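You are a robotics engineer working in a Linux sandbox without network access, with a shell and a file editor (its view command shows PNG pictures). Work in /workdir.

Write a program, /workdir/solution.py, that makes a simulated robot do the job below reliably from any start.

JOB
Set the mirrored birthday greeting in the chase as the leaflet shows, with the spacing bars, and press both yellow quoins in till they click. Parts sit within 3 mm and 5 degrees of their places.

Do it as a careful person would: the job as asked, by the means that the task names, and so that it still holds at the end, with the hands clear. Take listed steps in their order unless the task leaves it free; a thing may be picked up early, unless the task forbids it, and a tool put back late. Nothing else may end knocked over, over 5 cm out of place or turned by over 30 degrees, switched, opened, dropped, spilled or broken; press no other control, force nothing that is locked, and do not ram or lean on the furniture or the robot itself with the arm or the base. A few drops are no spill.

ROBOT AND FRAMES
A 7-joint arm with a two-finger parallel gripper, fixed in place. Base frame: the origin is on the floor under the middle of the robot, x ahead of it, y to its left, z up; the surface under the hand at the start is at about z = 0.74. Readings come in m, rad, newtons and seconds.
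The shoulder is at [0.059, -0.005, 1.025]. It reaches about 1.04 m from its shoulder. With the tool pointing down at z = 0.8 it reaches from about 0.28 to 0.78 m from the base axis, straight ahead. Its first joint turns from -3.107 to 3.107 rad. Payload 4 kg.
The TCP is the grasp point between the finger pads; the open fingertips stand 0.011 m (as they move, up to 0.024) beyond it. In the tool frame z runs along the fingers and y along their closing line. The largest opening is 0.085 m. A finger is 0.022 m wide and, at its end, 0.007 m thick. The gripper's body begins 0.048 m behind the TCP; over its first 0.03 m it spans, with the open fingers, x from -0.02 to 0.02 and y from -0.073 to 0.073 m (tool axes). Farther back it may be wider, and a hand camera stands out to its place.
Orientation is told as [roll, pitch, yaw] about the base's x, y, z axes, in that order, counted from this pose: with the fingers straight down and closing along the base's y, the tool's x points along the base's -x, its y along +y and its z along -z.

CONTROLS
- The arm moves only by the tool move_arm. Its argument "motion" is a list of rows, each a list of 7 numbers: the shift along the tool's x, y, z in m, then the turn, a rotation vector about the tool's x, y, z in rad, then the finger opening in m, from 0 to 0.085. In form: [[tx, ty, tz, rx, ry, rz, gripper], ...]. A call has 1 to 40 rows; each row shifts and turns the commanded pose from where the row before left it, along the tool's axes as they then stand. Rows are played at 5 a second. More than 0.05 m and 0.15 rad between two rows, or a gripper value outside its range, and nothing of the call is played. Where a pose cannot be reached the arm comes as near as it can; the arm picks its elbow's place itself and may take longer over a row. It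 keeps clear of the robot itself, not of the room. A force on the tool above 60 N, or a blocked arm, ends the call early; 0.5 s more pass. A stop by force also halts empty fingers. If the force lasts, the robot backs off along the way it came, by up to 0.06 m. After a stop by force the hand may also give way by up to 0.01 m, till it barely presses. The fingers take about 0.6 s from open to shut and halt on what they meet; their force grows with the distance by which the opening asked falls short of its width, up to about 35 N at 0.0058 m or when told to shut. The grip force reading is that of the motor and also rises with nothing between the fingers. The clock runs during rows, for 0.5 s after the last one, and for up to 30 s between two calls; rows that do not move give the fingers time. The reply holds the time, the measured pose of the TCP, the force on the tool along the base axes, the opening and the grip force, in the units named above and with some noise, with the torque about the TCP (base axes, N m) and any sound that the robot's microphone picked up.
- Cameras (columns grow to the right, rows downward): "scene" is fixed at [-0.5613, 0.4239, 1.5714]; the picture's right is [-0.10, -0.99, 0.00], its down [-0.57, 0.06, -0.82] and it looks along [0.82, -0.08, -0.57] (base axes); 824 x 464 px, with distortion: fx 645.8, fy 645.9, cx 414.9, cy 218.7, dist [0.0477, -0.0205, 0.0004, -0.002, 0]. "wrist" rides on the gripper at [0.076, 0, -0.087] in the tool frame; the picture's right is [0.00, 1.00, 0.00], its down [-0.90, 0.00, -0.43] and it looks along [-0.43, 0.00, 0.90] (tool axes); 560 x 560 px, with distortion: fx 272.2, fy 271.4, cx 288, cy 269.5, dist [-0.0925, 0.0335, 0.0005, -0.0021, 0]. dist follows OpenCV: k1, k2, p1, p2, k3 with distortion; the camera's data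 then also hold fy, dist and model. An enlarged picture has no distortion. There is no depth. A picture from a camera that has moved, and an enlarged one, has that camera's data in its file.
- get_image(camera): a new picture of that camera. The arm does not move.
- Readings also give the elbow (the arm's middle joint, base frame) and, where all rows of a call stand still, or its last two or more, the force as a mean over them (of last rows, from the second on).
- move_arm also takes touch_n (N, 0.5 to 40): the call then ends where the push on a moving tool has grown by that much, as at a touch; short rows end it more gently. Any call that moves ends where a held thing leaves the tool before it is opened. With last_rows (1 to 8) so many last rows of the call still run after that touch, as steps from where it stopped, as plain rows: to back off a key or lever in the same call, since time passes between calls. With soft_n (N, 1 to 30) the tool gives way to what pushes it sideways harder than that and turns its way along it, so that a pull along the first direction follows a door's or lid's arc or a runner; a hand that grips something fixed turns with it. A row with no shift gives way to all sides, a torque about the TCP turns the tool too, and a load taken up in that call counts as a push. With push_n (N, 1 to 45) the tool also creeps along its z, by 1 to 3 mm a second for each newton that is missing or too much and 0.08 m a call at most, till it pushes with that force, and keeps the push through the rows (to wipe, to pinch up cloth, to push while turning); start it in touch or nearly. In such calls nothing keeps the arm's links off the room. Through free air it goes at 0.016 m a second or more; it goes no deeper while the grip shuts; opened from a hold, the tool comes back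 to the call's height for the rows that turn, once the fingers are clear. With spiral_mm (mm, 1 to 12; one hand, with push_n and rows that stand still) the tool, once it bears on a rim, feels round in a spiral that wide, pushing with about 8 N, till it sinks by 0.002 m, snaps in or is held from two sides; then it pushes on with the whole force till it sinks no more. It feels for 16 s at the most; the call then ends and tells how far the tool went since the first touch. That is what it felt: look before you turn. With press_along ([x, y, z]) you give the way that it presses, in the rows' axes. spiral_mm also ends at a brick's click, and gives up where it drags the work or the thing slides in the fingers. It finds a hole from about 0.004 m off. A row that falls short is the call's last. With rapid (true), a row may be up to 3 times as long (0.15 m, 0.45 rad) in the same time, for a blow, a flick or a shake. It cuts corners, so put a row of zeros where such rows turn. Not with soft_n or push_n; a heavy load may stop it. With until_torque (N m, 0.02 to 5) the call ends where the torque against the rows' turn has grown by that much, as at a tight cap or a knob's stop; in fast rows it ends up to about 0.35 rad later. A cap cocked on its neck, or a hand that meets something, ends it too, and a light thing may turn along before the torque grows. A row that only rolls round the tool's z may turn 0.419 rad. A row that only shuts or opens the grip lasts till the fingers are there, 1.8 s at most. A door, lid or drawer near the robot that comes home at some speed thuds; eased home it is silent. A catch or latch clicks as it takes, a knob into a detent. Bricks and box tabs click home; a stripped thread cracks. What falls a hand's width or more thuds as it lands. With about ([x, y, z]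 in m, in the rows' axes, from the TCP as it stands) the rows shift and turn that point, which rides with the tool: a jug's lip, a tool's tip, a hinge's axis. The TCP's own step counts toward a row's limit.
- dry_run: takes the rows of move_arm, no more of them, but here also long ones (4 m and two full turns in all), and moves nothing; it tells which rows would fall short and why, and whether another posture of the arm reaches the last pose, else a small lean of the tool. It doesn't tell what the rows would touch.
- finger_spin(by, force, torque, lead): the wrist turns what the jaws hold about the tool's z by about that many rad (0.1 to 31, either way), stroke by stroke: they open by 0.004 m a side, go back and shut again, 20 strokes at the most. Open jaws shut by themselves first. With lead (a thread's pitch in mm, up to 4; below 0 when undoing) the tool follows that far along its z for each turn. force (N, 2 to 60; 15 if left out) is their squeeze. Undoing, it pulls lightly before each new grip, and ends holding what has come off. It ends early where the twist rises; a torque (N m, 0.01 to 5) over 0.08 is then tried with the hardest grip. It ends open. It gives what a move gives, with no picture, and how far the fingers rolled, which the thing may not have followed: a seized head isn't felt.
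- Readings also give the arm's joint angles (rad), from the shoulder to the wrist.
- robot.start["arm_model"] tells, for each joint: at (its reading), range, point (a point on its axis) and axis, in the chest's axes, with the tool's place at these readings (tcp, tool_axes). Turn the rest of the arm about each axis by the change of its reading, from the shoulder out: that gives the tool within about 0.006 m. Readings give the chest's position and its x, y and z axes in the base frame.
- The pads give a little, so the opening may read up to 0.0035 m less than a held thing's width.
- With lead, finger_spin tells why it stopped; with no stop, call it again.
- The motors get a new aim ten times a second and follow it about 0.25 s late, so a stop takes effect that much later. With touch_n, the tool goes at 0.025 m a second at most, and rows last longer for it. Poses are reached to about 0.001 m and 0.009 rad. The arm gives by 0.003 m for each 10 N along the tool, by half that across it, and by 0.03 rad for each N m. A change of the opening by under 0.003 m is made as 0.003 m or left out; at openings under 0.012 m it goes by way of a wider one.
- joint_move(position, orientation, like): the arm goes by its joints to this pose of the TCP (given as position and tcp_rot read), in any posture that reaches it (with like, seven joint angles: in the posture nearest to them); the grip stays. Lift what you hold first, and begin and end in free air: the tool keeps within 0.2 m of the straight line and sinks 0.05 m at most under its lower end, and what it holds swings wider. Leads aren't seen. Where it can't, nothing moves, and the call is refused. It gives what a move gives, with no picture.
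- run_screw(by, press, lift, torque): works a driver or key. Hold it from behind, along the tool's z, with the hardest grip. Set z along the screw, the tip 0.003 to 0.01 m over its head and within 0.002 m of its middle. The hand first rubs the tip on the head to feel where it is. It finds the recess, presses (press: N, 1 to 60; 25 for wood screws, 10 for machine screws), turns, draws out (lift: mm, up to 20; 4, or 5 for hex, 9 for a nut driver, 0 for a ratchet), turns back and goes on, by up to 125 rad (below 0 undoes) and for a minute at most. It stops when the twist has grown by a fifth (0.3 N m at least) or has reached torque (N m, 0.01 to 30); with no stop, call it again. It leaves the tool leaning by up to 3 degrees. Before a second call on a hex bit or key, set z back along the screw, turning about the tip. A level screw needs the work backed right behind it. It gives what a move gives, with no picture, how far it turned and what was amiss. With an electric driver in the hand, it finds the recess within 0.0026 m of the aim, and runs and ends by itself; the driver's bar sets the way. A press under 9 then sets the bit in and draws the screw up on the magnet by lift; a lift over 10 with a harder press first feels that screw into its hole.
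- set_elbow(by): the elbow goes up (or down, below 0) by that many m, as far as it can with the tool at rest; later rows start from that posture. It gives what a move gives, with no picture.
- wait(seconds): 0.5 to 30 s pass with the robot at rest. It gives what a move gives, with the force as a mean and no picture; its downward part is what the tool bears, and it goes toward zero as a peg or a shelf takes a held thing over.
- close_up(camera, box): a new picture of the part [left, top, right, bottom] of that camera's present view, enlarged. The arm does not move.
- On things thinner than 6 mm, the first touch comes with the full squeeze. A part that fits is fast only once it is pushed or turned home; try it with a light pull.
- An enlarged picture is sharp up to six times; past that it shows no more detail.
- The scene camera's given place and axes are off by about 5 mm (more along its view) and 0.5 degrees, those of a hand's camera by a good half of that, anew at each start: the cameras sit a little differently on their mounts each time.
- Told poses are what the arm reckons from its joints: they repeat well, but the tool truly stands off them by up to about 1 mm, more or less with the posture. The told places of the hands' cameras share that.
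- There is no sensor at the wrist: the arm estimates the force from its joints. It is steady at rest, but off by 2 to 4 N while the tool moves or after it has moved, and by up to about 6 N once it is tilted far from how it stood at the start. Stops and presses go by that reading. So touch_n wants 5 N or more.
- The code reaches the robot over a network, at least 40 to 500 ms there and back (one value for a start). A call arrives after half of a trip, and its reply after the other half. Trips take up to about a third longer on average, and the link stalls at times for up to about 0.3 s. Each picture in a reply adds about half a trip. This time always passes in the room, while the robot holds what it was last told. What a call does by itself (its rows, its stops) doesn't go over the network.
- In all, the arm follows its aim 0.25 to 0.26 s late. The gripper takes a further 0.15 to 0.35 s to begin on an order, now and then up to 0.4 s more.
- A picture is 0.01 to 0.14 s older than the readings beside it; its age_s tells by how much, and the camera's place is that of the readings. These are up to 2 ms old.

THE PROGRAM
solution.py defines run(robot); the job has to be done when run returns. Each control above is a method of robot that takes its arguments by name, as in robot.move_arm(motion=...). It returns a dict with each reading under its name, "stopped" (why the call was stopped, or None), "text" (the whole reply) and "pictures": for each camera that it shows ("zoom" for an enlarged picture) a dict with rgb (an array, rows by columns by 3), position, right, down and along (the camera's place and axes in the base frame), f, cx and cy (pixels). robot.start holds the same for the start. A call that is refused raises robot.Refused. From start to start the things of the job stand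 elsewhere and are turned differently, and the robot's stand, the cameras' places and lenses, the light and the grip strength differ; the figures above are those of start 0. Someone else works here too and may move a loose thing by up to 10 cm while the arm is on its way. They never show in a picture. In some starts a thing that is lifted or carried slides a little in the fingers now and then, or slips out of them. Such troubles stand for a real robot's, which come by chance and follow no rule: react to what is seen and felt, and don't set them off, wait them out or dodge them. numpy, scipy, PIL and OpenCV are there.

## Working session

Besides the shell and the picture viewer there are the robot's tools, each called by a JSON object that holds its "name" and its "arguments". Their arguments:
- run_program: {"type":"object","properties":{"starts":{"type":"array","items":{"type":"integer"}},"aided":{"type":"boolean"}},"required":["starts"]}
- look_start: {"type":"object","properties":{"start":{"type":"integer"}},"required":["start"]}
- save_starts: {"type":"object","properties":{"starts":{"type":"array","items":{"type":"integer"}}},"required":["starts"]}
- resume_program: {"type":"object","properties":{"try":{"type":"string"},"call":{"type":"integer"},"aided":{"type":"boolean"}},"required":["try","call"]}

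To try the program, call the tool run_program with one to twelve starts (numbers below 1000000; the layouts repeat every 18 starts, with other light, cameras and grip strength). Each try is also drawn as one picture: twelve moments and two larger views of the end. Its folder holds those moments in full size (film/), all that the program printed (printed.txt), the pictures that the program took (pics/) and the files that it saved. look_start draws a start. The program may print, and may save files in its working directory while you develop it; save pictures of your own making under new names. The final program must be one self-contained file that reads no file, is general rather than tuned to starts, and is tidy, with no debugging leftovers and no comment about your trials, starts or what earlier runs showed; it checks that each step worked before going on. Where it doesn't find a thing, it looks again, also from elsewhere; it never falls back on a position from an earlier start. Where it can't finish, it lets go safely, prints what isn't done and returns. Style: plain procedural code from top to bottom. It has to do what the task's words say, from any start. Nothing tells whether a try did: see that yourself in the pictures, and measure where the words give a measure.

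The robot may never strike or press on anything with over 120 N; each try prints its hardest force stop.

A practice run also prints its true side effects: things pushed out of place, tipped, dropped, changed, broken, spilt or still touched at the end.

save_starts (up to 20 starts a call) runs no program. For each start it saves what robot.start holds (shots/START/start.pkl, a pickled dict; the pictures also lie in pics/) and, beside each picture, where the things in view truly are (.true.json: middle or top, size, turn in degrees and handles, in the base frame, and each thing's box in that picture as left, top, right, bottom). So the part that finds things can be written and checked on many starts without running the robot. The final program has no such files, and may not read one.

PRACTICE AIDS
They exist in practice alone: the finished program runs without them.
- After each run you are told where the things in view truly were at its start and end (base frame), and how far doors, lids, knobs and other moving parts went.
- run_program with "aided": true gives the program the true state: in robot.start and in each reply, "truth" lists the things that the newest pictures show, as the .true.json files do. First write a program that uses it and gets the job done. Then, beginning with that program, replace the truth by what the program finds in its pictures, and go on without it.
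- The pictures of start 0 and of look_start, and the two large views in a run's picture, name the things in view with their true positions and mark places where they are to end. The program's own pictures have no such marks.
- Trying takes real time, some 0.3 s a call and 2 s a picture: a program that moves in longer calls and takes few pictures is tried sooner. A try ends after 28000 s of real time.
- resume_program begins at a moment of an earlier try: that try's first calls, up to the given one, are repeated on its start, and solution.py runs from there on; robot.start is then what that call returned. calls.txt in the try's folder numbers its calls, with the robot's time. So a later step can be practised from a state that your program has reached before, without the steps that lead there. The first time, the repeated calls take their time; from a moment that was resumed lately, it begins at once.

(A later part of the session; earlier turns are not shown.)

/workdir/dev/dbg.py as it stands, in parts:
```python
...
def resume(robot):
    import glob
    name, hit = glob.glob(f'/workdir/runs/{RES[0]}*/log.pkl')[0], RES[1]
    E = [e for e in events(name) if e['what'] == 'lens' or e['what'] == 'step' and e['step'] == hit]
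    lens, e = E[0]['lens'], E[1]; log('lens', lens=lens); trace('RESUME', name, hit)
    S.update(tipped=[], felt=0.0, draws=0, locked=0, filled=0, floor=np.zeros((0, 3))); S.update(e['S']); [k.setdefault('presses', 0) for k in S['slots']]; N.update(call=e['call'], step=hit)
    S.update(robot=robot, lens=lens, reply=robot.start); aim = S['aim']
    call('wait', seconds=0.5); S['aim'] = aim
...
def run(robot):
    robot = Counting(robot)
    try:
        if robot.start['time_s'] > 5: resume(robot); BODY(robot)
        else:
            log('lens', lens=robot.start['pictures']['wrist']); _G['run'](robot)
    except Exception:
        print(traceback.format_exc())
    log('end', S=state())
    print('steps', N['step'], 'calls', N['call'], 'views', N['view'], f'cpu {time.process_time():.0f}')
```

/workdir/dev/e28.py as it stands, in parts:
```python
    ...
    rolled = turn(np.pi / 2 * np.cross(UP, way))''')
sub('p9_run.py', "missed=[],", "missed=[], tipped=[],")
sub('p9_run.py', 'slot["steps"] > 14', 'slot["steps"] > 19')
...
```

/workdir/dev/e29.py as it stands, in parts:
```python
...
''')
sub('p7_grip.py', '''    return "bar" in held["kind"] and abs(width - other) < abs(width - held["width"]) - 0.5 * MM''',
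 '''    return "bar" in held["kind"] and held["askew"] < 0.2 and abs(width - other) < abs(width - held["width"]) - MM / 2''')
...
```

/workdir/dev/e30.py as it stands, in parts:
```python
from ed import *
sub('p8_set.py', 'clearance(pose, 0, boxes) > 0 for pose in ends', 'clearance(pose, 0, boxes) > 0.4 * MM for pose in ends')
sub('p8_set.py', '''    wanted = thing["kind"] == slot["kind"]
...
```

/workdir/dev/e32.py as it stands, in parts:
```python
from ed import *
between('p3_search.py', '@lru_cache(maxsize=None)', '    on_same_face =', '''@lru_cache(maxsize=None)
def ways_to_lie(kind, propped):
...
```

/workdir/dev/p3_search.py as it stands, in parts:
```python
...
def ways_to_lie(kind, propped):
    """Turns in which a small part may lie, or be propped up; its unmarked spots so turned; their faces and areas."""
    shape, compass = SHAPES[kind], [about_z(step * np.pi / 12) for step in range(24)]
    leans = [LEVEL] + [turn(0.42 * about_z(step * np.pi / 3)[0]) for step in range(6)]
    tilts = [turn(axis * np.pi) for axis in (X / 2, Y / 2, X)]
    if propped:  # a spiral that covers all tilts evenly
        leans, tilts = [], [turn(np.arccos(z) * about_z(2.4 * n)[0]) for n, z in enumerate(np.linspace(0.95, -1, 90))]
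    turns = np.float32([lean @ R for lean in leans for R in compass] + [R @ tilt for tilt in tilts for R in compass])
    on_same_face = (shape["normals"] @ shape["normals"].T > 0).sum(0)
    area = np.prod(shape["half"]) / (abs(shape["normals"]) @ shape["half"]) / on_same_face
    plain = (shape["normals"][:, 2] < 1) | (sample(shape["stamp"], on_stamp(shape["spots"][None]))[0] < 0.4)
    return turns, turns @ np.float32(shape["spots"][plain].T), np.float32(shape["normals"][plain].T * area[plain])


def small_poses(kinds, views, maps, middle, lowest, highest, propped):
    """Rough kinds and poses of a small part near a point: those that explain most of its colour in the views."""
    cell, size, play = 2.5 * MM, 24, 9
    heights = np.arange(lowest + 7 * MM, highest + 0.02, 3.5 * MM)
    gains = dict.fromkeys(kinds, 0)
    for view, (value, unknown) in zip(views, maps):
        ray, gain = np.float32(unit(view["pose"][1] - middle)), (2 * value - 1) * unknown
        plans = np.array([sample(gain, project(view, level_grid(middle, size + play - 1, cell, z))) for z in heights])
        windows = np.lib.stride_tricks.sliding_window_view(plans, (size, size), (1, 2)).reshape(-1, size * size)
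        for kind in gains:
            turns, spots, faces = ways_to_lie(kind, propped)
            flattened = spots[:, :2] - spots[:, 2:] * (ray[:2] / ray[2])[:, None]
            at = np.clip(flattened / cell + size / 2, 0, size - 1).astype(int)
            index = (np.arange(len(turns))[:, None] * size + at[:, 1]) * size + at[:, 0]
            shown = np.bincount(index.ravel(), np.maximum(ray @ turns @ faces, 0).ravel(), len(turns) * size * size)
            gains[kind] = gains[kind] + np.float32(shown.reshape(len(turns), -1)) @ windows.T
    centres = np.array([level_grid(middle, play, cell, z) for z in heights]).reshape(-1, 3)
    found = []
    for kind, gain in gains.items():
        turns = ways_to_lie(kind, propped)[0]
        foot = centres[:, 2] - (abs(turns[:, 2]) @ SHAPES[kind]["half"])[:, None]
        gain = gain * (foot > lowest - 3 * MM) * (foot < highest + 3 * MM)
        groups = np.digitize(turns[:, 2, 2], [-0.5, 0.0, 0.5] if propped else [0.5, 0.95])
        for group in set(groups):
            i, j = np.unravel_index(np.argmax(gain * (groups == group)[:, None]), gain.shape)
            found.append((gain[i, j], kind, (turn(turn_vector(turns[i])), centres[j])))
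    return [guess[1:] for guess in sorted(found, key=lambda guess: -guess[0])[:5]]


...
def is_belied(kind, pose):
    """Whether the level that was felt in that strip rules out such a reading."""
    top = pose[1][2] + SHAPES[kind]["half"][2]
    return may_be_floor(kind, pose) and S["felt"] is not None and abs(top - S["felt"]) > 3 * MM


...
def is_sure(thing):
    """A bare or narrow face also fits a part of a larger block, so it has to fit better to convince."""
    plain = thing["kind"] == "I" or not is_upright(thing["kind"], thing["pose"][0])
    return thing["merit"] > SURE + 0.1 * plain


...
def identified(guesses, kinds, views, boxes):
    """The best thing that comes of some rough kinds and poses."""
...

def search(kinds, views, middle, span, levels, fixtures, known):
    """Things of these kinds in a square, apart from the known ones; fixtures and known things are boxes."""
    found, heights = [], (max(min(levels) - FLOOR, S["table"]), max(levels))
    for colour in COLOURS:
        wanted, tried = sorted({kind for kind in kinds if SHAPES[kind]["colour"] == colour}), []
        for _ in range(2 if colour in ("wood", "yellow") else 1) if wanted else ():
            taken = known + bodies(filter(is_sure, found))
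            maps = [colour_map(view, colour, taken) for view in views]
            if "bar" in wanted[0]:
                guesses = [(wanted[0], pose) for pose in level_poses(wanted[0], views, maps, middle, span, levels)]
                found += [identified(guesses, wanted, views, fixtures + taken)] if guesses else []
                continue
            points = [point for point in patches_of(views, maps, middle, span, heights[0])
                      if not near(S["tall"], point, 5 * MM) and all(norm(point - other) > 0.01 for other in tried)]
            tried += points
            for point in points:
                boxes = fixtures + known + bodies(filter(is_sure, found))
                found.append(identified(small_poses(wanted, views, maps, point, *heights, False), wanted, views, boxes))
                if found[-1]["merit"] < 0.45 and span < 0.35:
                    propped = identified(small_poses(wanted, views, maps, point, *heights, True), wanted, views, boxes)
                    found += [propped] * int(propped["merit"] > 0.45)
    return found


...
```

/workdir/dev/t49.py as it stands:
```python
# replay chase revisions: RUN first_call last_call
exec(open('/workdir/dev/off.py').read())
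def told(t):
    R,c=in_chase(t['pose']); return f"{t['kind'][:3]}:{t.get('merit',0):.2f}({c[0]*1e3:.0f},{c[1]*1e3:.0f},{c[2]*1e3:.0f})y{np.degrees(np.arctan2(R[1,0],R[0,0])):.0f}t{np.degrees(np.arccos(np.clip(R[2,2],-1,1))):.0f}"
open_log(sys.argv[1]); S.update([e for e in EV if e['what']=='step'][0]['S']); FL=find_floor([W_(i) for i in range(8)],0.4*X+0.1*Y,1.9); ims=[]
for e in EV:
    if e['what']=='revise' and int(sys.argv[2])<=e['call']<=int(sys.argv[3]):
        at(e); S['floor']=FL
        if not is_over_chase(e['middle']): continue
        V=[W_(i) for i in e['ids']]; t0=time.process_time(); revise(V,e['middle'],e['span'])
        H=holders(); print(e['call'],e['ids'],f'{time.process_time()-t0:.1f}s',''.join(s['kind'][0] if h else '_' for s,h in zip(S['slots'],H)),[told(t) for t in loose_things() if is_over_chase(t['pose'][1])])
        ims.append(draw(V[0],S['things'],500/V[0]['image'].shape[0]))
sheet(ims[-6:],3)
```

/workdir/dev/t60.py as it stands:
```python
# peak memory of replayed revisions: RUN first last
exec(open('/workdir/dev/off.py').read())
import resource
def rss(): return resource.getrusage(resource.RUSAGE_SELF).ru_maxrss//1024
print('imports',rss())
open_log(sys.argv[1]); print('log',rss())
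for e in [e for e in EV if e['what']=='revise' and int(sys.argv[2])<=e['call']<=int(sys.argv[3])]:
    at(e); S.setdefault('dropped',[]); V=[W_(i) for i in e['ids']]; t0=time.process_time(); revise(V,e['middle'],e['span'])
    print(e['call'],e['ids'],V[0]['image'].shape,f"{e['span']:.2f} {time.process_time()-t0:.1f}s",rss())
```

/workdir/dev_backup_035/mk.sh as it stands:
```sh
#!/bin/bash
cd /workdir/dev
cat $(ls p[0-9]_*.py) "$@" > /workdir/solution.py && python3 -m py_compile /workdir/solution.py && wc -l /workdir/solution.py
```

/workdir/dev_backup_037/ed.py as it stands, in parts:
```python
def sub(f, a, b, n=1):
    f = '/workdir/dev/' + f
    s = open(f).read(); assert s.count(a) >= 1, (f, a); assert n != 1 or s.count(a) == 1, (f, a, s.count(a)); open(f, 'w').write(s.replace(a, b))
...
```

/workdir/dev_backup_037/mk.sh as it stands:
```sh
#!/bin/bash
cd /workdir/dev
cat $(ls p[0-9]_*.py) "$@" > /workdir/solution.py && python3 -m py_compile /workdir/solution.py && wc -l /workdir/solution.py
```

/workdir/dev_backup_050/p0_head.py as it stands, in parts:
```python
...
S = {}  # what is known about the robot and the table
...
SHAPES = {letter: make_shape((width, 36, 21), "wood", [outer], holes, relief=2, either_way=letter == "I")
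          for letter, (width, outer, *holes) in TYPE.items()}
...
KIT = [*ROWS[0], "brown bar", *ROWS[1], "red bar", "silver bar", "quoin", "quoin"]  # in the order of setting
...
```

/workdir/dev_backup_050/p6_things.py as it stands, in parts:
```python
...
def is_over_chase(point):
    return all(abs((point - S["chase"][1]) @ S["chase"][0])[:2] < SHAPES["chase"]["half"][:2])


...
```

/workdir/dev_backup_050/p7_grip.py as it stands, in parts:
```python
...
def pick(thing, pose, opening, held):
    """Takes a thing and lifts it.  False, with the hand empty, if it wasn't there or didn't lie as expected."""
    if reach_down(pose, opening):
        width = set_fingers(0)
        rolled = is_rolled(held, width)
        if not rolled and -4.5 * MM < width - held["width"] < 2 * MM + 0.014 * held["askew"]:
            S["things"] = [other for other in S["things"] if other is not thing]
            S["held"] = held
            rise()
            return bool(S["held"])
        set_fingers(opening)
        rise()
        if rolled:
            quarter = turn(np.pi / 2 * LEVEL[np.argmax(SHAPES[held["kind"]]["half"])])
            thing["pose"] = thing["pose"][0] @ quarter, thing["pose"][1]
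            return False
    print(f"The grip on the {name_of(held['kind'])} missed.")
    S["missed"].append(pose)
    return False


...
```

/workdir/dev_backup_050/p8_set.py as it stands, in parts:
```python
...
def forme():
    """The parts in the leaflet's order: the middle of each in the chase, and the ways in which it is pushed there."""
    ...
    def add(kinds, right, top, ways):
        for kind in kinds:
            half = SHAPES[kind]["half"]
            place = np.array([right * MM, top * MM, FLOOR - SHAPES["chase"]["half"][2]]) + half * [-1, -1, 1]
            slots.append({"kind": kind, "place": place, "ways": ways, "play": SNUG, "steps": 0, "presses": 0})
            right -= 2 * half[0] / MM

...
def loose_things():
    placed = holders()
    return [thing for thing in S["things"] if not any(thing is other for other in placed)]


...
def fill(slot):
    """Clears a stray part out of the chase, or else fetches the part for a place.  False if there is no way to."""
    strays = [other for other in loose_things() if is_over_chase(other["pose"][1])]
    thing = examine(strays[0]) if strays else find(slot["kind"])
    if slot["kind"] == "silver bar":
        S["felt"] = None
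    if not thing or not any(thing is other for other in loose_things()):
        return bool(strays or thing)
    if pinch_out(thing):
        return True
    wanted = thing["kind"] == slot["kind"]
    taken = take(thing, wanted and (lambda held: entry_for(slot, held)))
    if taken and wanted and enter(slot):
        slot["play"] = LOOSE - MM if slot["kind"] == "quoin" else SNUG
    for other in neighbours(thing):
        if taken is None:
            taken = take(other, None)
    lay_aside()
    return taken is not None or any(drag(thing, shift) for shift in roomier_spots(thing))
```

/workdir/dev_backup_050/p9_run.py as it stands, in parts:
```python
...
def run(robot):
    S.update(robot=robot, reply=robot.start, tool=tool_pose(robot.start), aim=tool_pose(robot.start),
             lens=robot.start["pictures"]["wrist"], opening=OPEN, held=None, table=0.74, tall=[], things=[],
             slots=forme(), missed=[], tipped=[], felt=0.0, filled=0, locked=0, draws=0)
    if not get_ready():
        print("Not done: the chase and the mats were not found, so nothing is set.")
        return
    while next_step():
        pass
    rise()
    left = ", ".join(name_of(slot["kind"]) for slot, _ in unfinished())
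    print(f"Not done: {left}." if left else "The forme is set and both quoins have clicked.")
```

```bash
cd /workdir/dev; cat t44.py; grep -v '^       ' ../runs/059_start31087/trace.txt | sed -n 3p | cut -c300-700;  grep -v '^       ' ../runs/059_start30025/trace.txt | sed -n 3p | cut -c1-700; grep -v '^       ' ../runs/059_start31087/trace.txt | sed -n '70,130p' | cut -c1-200; python3 t44.py 059_start31087:21,22,23,24,29,30
```

```text
# show raw views: RUN:id,id ...
exec(open('/workdir/dev/off.py').read())
ims=[]
for a in sys.argv[1:]:
    run,ids=a.split(':'); open_log(run)
    for i in map(int,ids.split(',')):
        im=cv2.resize(cv2.imdecode(VIEWS[i]['picture']['rgb'],1)[...,::-1],(400,400),interpolation=cv2.INTER_AREA).copy(); cv2.putText(im,f'{run[-5:]}:{i}',(5,20),0,.6,(0,255,255),2); ims.append(im)
sheet(ims,4)
55 at(283.2,-481.1,10.2) y37.5 t1 | quo:0.35 at(275.3,-418.1,7.9) y19.8 t4
    revise [21, 22, 23, 24] 0.56 6.1s 0 > 7 quo:0.68 at(304.7,-540.3,14.8) y154.9 t91 | red:0.66 at(444.2,-397.2,16.0) y10.5 t2 | bro:0.65 at(531.0,-461.5,15.3) y91.1 t1 | R:0.53 at(383.1,-552.5,19.6) y-6.0 t1 | R:0.33 at(350.6,-309.3,13.0) y-53.5 t92 | P:0.33 at(284.1,-480.5,10.4) y37.8 t1 | *:0.25 at(273.4,-598.8,10.3) y-48.8 t0
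  find *:0.88 at(488.2,4.3,20.0) y-41.8 t0
  pinch_out False
  pick *:0.88 at(488.2,4.3,20.0) y-41.8 t0 lean 0 w 36 open 48 askew 0 tip [0.  0.  0.5]
  picked True
  take True
    load 89 True shift [-1.4  -0.51 -0.09] turn [-0.    0.92 -0.14]
    chase [0.16 0.17] 0.01
  enter True
  lay_aside None
    chase [-0.15 -0.27] 0.02
    revise [90, 91] 0.27 4.1s 19 > 19 *:0.89 in(77.1,27.7,6.5) y-0.4 t0
  inspect_chase True
STEP 8 call 215 slot 0 * *:0.89 in(77.1,27.7,6.5) y-0.4 t0 [ -6.51 -12.04  -0.  ] cpu 215
  push_for (0, array([77.12, -3.84,  4.  ]), array([ 0.  , 15.24, -0.  ]), -90)
  push_for (0, array([48.62, 39.6 ,  4.  ]), array([ 9.68,  0.  , -0.  ]), 0)
    chase [ 0.02 -0.07] -0.06
    revise [92, 93] 0.27 4.1s 19 > 20 *:0.99 in(83.7,39.9,6.5) y0.0 t0 | sil:0.45 in(3.9,65.4,23.0) y0.4 t1
  inspect_chase True
STEP 9 call 228 slot 1 H None None cpu 220
    revise [94, 95] 0.30 12.0s 20 > 19 *:0.87 in(83.7,40.0,6.5) y0.1 t0 | D:0.65 at(349.7,-310.2,12.6) y-70.9 t90
    revise [96, 97, 98, 99] 0.50 4.8s 19 > 19 *:0.83 in(83.7,39.7,6.5) y0.1 t0 | red:0.80 at(443.3,-398.3,15.7) y10.4 t1 | H:0.66 at(349.5,-310.0,12.4) y-27.8 t90 | bro:0.66 at(530.4,-462.3,15.5) y91.
  examine None
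    chase [-0.03  0.09] -0.01
    revise [100, 101] 0.27 4.2s 19 > 20 *:0.98 in(83.7,40.0,6.5) y-0.1 t0 | sil:0.44 in(3.5,65.9,22.5) y-0.0 t0
  inspect_chase True
STEP 10 call 244 slot 1 H None None cpu 241
    revise [102, 103] 0.30 12.0s 20 > 19 *:0.86 in(83.7,40.1,6.5) y0.2 t0 | D:0.63 at(350.0,-310.2,13.0) y2.5 t90
    revise [104, 105, 106, 107] 0.50 5.7s 19 > 19 *:0.81 in(83.7,39.7,6.5) y0.1 t0 | red:0.75 at(443.3,-398.4,15.8) y10.4 t1 | D:0.64 at(349.6,-309.9,12.2) y24.4 t90 | bro:0.62 at(530.0,-462.1,16.1) y
  examine None
    chase [-0.11 -0.  ] 0.02
    revise [108, 109] 0.27 4.2s 19 > 20 *:0.98 in(83.8,40.0,6.5) y-0.1 t0 | sil:0.48 in(2.8,65.2,23.8) y0.3 t1
  inspect_chase True
STEP 11 call 260 slot 1 H None None cpu 264
    revise [110, 111] 0.30 10.4s 20 > 19 *:0.85 in(83.7,39.8,6.5) y0.1 t0 | D:0.64 at(350.0,-310.1,12.9) y27.4 t90
    revise [112, 113, 114, 115] 0.50 5.1s 19 > 19 *:0.84 in(83.8,39.6,6.5) y0.0 t0 | red:0.80 at(443.3,-398.3,15.7) y10.3 t1 | D:0.65 at(349.4,-310.1,11.6) y141.3 t90 | bro:0.62 at(530.3,-462.5,15.2) 
  examine None
    chase [0.   0.04] 0.01
    revise [116, 117] 0.27 4.2s 19 > 20 *:0.97 in(83.8,40.0,6.5) y0.0 t0 | sil:0.48 in(2.3,64.9,24.5) y0.3 t1
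  inspect_chase True
STEP 12 call 277 slot 1 H None None cpu 284
    revise [118, 119] 0.30 10.7s 20 > 19 *:0.86 in(83.7,40.0,6.5) y0.1 t0 | D:0.65 at(349.9,-310.3,12.9) y-61.1 t90
    revise [120, 121, 122, 123] 0.50 5.0s 19 > 19 *:0.81 in(83.7,39.6,6.5) y0.1 t0 | red:0.79 at(443.2,-398.4,15.9) y10.3 t1 | D:0.63 at(349.5,-309.9,12.0) y21.5 t90 | bro:0.62 at(530.3,-462.3,15.7) y
  examine None
    chase [ 0.08 -0.09] -0.01
    revise [124, 125] 0.27 4.4s 19 > 20 *:0.95 in(83.7,40.0,6.5) y-0.0 t0 | sil:0.43 in(3.5,65.7,22.8) y0.0 t0
  inspect_chase True
STEP 13 call 294 slot 1 H None None cpu 305
    revise [126, 127] 0.30 11.9s 20 > 19 *:0.86 in(83.6,39.9,6.5) y0.1 t0 | D:0.64 at(349.9,-310.3,12.7) y-44.9 t90
    revise [128, 129, 130, 131] 0.50 5.2s 19 > 19 *:0.82 in(83.9,39.7,6.5) y0.3 t0 | red:0.77 at(443.2,-398.3,15.9) y10.3 t1 | D:0.65 at(349.3,-310.1,11.7) y-65.8 t89 | bro:0.63 at(530.2,-462.4,15.2) 
  examine None
    chase [-0.12  0.18] 0.01
    revise [132, 133] 0.27 4.2s 19 > 20 *:0.99 in(83.8,40.0,6.5) y0.1 t0 | sil:0.42 in(4.0,65.4,23.3) y0.5 t1
  inspect_chase True
STEP 14 call 311 slot 1 H None None cpu 326
    revise [134, 135] 0.30 12.4s 20 > 19 *:0.85 in(83.9,39.9,6.5) y0.1 t0 | D:0.62 at(349.8,-310.3,12.9) y-74.9 t90
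    revise [136, 137, 138, 139] 0.50 5.1s 19 > 19 *:0.80 in(83.9,39.4,6.5) y0.2 t0 | red:0.79 at(443.3,-398.1,16.1) y10.4 t1 | H:0.65 at(349.5,-310.0,12.3) y-26.0 t90 | bro:0.62 at(530.1,-462.2,15.6) 
  examine None
    chase [-0.06 -0.03] -0.01
    revise [140, 141] 0.27 4.0s 19 > 20 *:1.01 in(83.8,40.0,6.5) y0.0 t0 | sil:0.44 in(3.1,65.4,23.6) y0.4 t1
  inspect_chase True
STEP 15 call 328 slot 1 H None None cpu 348
```

View /workdir/v/a.png

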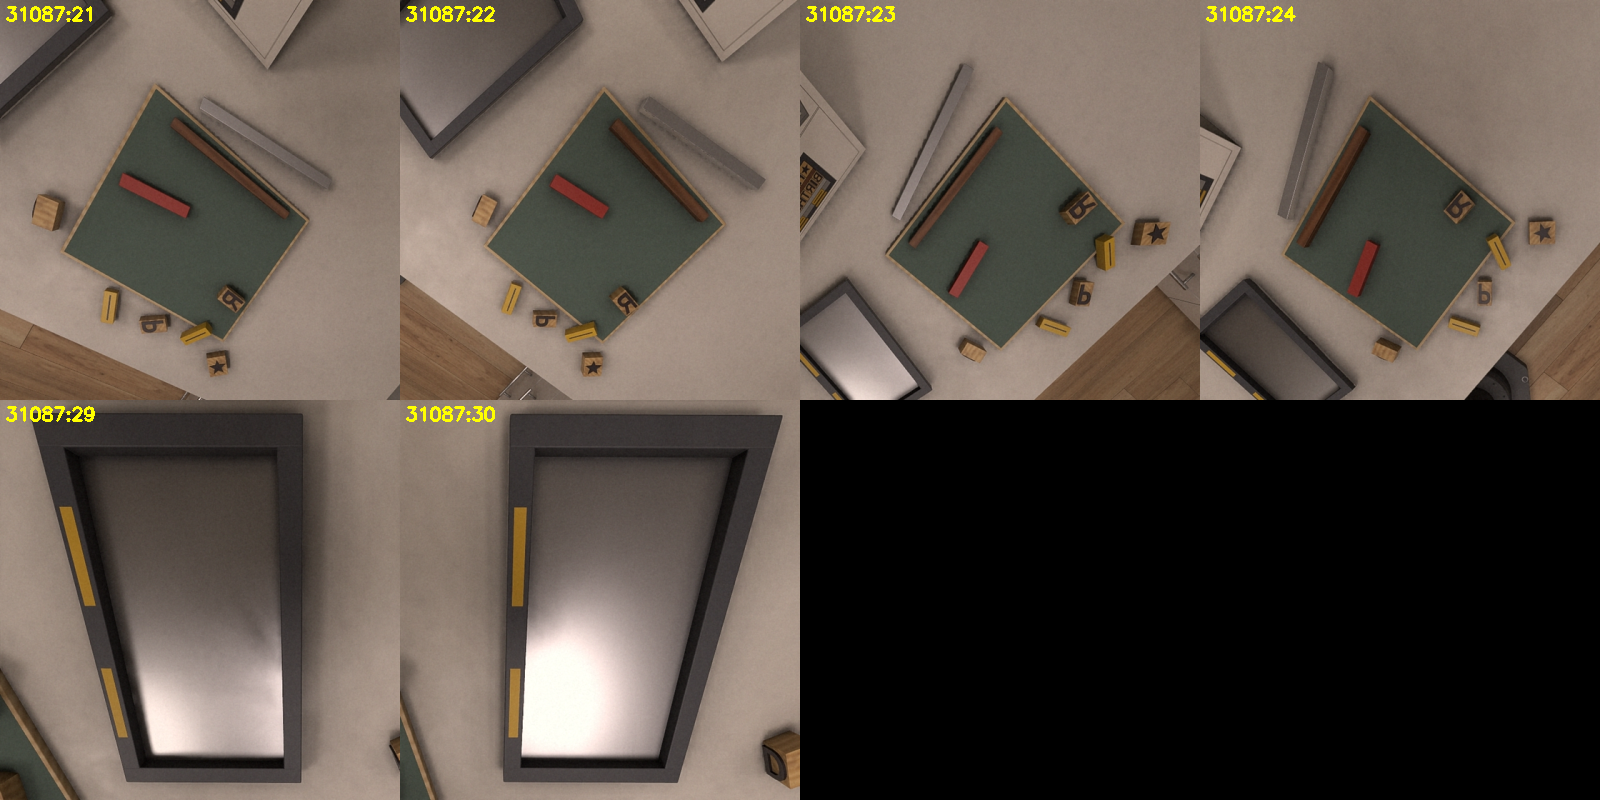

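```bash
cd /workdir/dev; mkdir -p ../dev_backup_059 && cp p[0-9]_*.py dbg.py ../dev_backup_059/; cat > e33.py <<'EOF'
from ed import *
f='p3_search.py'
sub(f,'''be propped up; its unmarked spots so turned; their faces and areas."""''','''be propped up; its unmarked spots; their faces and areas."""''')
sub(f,'''return turns, turns @ np.float32(shape["spots"][plain].T), np''','''return turns, np.float32(shape["spots"][plain].T), np''')
sub(f,'''        for kind in gains:
            turns, spots, faces = ways_to_lie(kind, propped)
            flattened = spots[:, :2] - spots[:, 2:] * (ray[:2] / ray[2])[:, None]
            at = np.clip(flattened / cell + size / 2, 0, size - 1).astype(int)
''','''        onto_plan = np.float32(np.c_[np.eye(2), -ray[:2] / ray[2]] / cell)
        for kind in gains:
            turns, spots, faces = ways_to_lie(kind, propped)
            at = np.int16(np.clip(onto_plan @ turns @ spots + size / 2, 0, size - 1))
''')
sub(f,'''    """Whether the level that was felt in that strip rules out such a reading."""
    top = pose[1][2] + SHAPES[kind]["half"][2]
''','''    """Whether a silver bar read in the chase is ruled out: it was never picked up, or the level felt is another."""
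    if kind == "silver bar" and kind not in S["handled"]:
        return is_over_chase(pose[1])
    top = pose[1][2] + SHAPES[kind]["half"][2]
''')
sub(f,'''def search(kinds,''','''def is_astray(kind):
    """Whether a part of a kind that the hand has held is not accounted for."""
    known = sum(thing["kind"] == kind and thing["merit"] > 0.45 for thing in S["things"])
    return kind in S["handled"] and known < KIT.count(kind)


def search(kinds,''')
sub(f,'''                if found[-1]["merit"] < 0.45 and span < 0.35:
                    propped = identified(small_poses(wanted, views, maps, point, *heights, True), wanted, views, boxes)
''','''                astray = list(filter(is_astray, wanted))
                if astray and not is_sure(found[-1]) and span < 0.35:
                    propped = identified(small_poses(astray, views, maps, point, *heights, True), astray, views, boxes)
''')
sub('p7_grip.py','''            S["held"] = held
''','''            S["held"] = held
            S["handled"].add(held["kind"])
''')
sub('p9_run.py','''slots=forme(), missed=[],''','''slots=forme(), handled=set(), missed=[],''')
sub('p8_set.py','''    strays = [other for other in loose_things() if is_over_chase(other["pose"][1])]
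''','''    strays = [other for other in loose_things()
              if is_over_chase(other["pose"][1]) and (is_sure(other) or slot["steps"] < 10)]
''')
sub('dbg.py',"S.update(tipped=[],","S.update(handled=set(KIT), tipped=[],")
EOF
python3 e33.py; sed -n '/^def revise/,/^def scan/p' p6_things.py | head -5; sed -i "s/S.setdefault('dropped',\[\])/S.setdefault('handled',set(sys.argv[4:]))/" t60.py; python3 t60.py 059_start31058 0 100; python3 t60.py 059_start31058 70 100 A Y H quoin; grep -n "slipped" -A12 ../runs/051_start30021/trace.txt | grep -v '^[0-9]*-       ' | cut -c1-220 | tail -30
```

```text
def revise(views, middle, span):
    """Brings the list of things up to date with some views of a square."""
    if len(views) < 2:
        return
    at_chase, kept, again = is_over_chase(middle), [], []
imports 87
log 102
59 [21, 22, 23, 24] (560, 560, 3) 0.56 9.3s 174
67 [25, 26, 27, 28] (560, 560, 3) 0.56 9.2s 174
71 [29, 30] (560, 560, 3) 0.27 1.2s 174
imports 87
log 103
71 [29, 30] (560, 560, 3) 0.27 2.5s 232
244:PRINT The letter P slipped out of the fingers.
246-  enter False
247-  lay_aside None
250-    chase [ 0.01 -0.09] 0.01
251-    revise [61, 62] 0.27 0.7s 20 > 20 *:1.03 in(83.7,39.5,6.5) y-0.1 t0 | H:0.99 in(56.7,39.7,6.5) y-0.0 t0 | A:0.90 in(31.1,39.6,6.5) y0.0 t0 | P:0.84 in(7.1,39.6,6.5) y-0.2 t0 | P:0.50 at(530.2,-179.0,18.3) y-160.8
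255-    revise [61, 62, 63, 64] 0.27 1.3s 20 > 20 *:1.05 in(83.7,39.5,6.5) y-0.1 t0 | H:1.03 in(56.7,39.7,6.5) y-0.1 t0 | A:0.98 in(31.1,39.6,6.5) y0.1 t0 | P:0.95 in(7.1,39.6,6.5) y0.1 t0 | P:0.46 at(530.3,-179.3,17.5) 
256-  inspect_chase True
--
410:PRINT The brown bar slipped out of the fingers.
412-  enter False
413-  lay_aside None
416-    chase [ 0.05 -0.24] 0.00
417-    revise [88, 89] 0.27 1.4s 20 > 20 *:1.02 in(-65.4,39.8,6.5) y0.1 t0 | *:1.01 in(83.6,39.5,6.5) y-0.1 t0 | Y:0.99 in(-37.5,39.6,6.5) y-0.2 t0 | H:0.96 in(56.6,39.6,6.5) y-0.2 t0 | P:0.89 in(-14.0,39.5,6.5) y-0.1 t
418-  inspect_chase True
419-STEP 16 call 323 slot 7 brown bar None None cpu 47
422-    revise [90, 91] 0.28 2.4s 20 > 20 *:0.99 in(-65.5,39.7,6.5) y-0.3 t0 | *:0.96 in(83.5,39.4,6.5) y0.0 t0 | Y:0.95 in(-37.5,39.6,6.5) y-0.2 t0 | P:0.91 in(-14.1,39.4,6.5) y0.3 t0 | P:0.90 in(6.9,39.4,6.5) y-0.2 t0 
--
812:PRINT The letter Y slipped out of the fingers.
814-  enter False
815-  lay_aside None
819-    chase [-0.22  0.04] 0.01
820-    revise [154, 155] 0.27 1.6s 20 > 19 *:1.12 in(-65.5,39.9,6.5) y0.0 t0 | *:1.10 in(83.6,39.9,6.5) y-0.0 t0 | Y:1.06 in(-37.5,39.9,6.5) y-0.4 t0 | P:1.04 in(-14.0,39.9,6.5) y0.1 t0 | P:1.03 in(7.0,39.9,6.5) y-0.1 t
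824-    revise [154, 155, 156, 157] 0.27 2.9s 20 > 19 *:1.12 in(83.7,39.9,6.5) y0.0 t0 | *:1.06 in(-65.5,39.9,6.5) y0.0 t0 | P:1.04 in(-14.0,39.9,6.5) y0.0 t0 | H:1.04 in(56.7,39.9,6.5) y-0.1 t0 | P:1.04 in(7.0,39.9,6.5)
```

```bash
cd /workdir/dev; grep -n "^STEP" ../runs/051_start30021/trace.txt | sed -n '30,42p' | cut -c1-120; sed -i "s/at(e); S\['floor'\]=FL/at(e); S['floor']=FL; S.setdefault('handled',set(KIT[:16]))/" t49.py; python3 t49.py 051_start30021 590 680
```

```text
725:STEP 29 call 536 slot 13 D D:0.89 in(-22.5,-20.9,6.5) y0.2 t0 [ -7.61 -12.54  -0.  ] cpu 74
741:STEP 30 call 548 slot 14 A None None cpu 75
769:STEP 31 call 566 slot 14 A A:1.05 in(-48.2,-20.7,6.5) y0.4 t0 [ -7.38 -12.38  -0.01] cpu 77
785:STEP 32 call 578 slot 14 A A:0.95 in(-41.4,-10.2,6.5) y0.1 t0 [-0.44 -1.8  -0.  ] cpu 78
796:STEP 33 call 586 slot 15 Y None None cpu 79
826:STEP 34 call 606 slot 15 Y None None cpu 85
914:STEP 35 call 726 slot 15 Y None None cpu 111
988:STEP 36 call 829 slot 15 Y None None cpu 129
1063:STEP 37 call 933 slot 15 Y None None cpu 147
1138:STEP 38 call 1037 slot 15 Y None None cpu 165
601 [154, 155] 3.1s *HAPPY*bBIRTHDA_____ ['Y:0.70(-39,-44,21)y-45t68']
606 [154, 155, 156, 157] 5.0s *HAPPY*bBIRTHDA_____ ['Y:0.68(-38,-44,21)y-44t68']
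618 [162, 163] 3.2s *HAPPY*bBIRTHDA_____ ['Y:0.23(-36,-42,23)y-146t104']
623 [162, 163, 164, 165] 3.7s *HAPPY*bBIRTHDA_____ ['Y:0.78(-38,-43,22)y-44t68']
627 [166, 167] 1.6s *HAPPY*bBIRTHDA_____ ['Y:0.45(-38,-44,20)y-47t68']
647 [176, 177] 5.2s *HAPPY*bBIRTHDA_____ []
```

View /workdir/v/a.png

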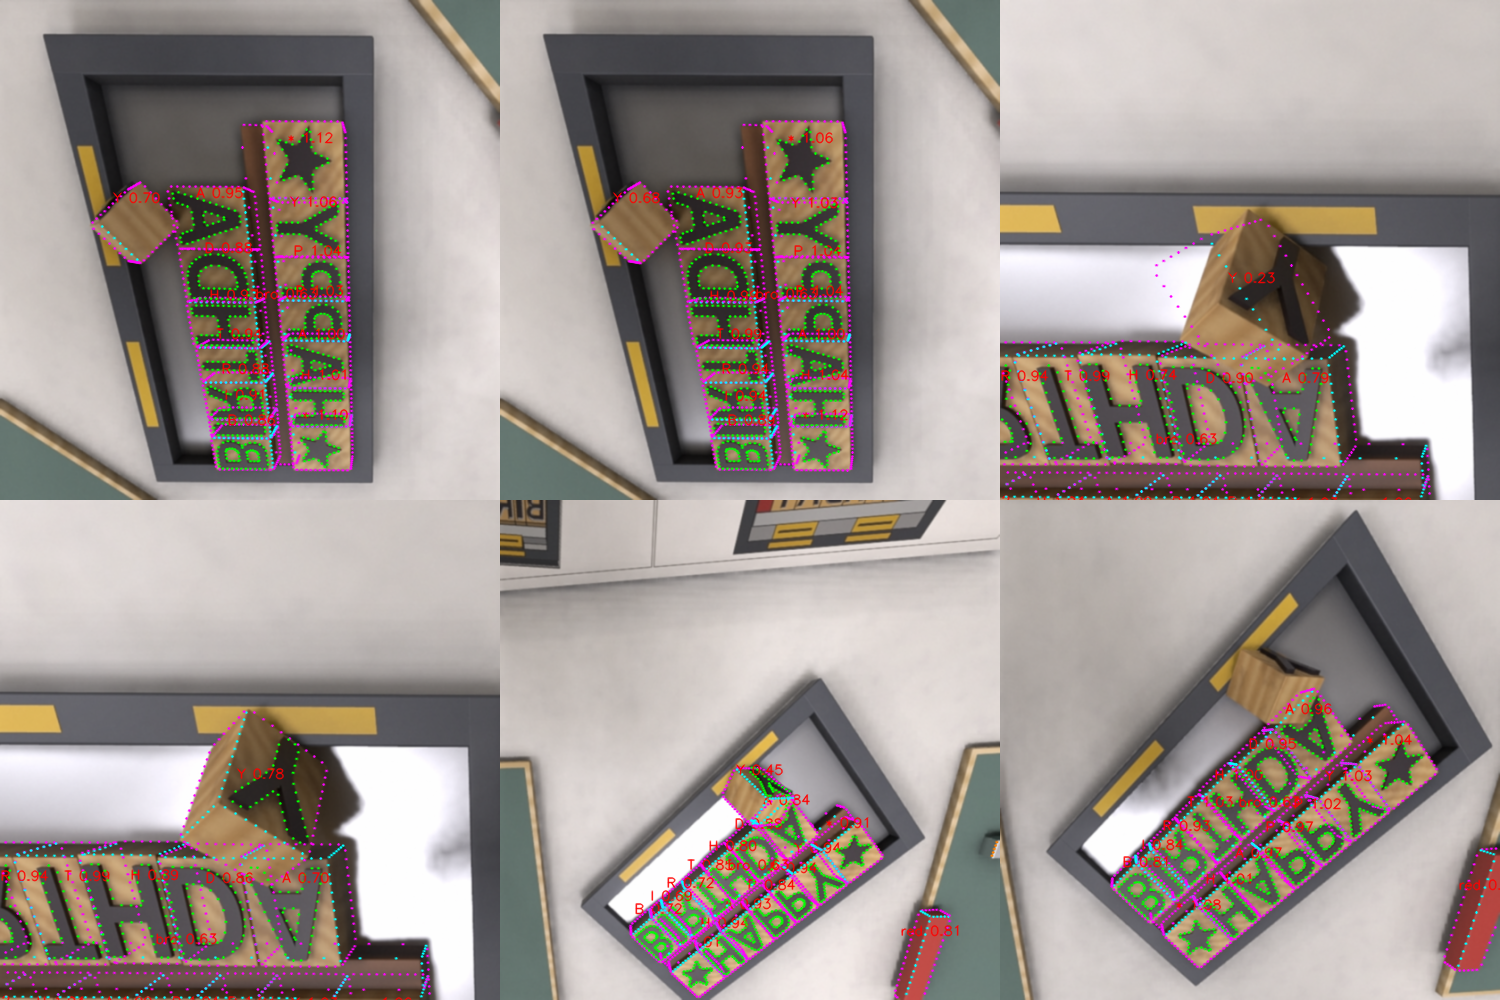

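```bash
cd /workdir/dev; sed -i "s/print('steps', N\['step'\]/import resource; print('MB', resource.getrusage(resource.RUSAGE_SELF).ru_maxrss \/\/ 1024, 'steps', N['step']/" dbg.py; ./mk.sh dbg.py; awk 'length>120 {print FILENAME": "FNR}' p[0-9]_*.py; ls -d ../runs/0[0-2]* | wc -l; du -sh ../runs/0[0-2]* | sort -h | tail -2
```

```text
2188 /workdir/solution.py
59
273M	../runs/023_start47
288M	../runs/028_start61
```

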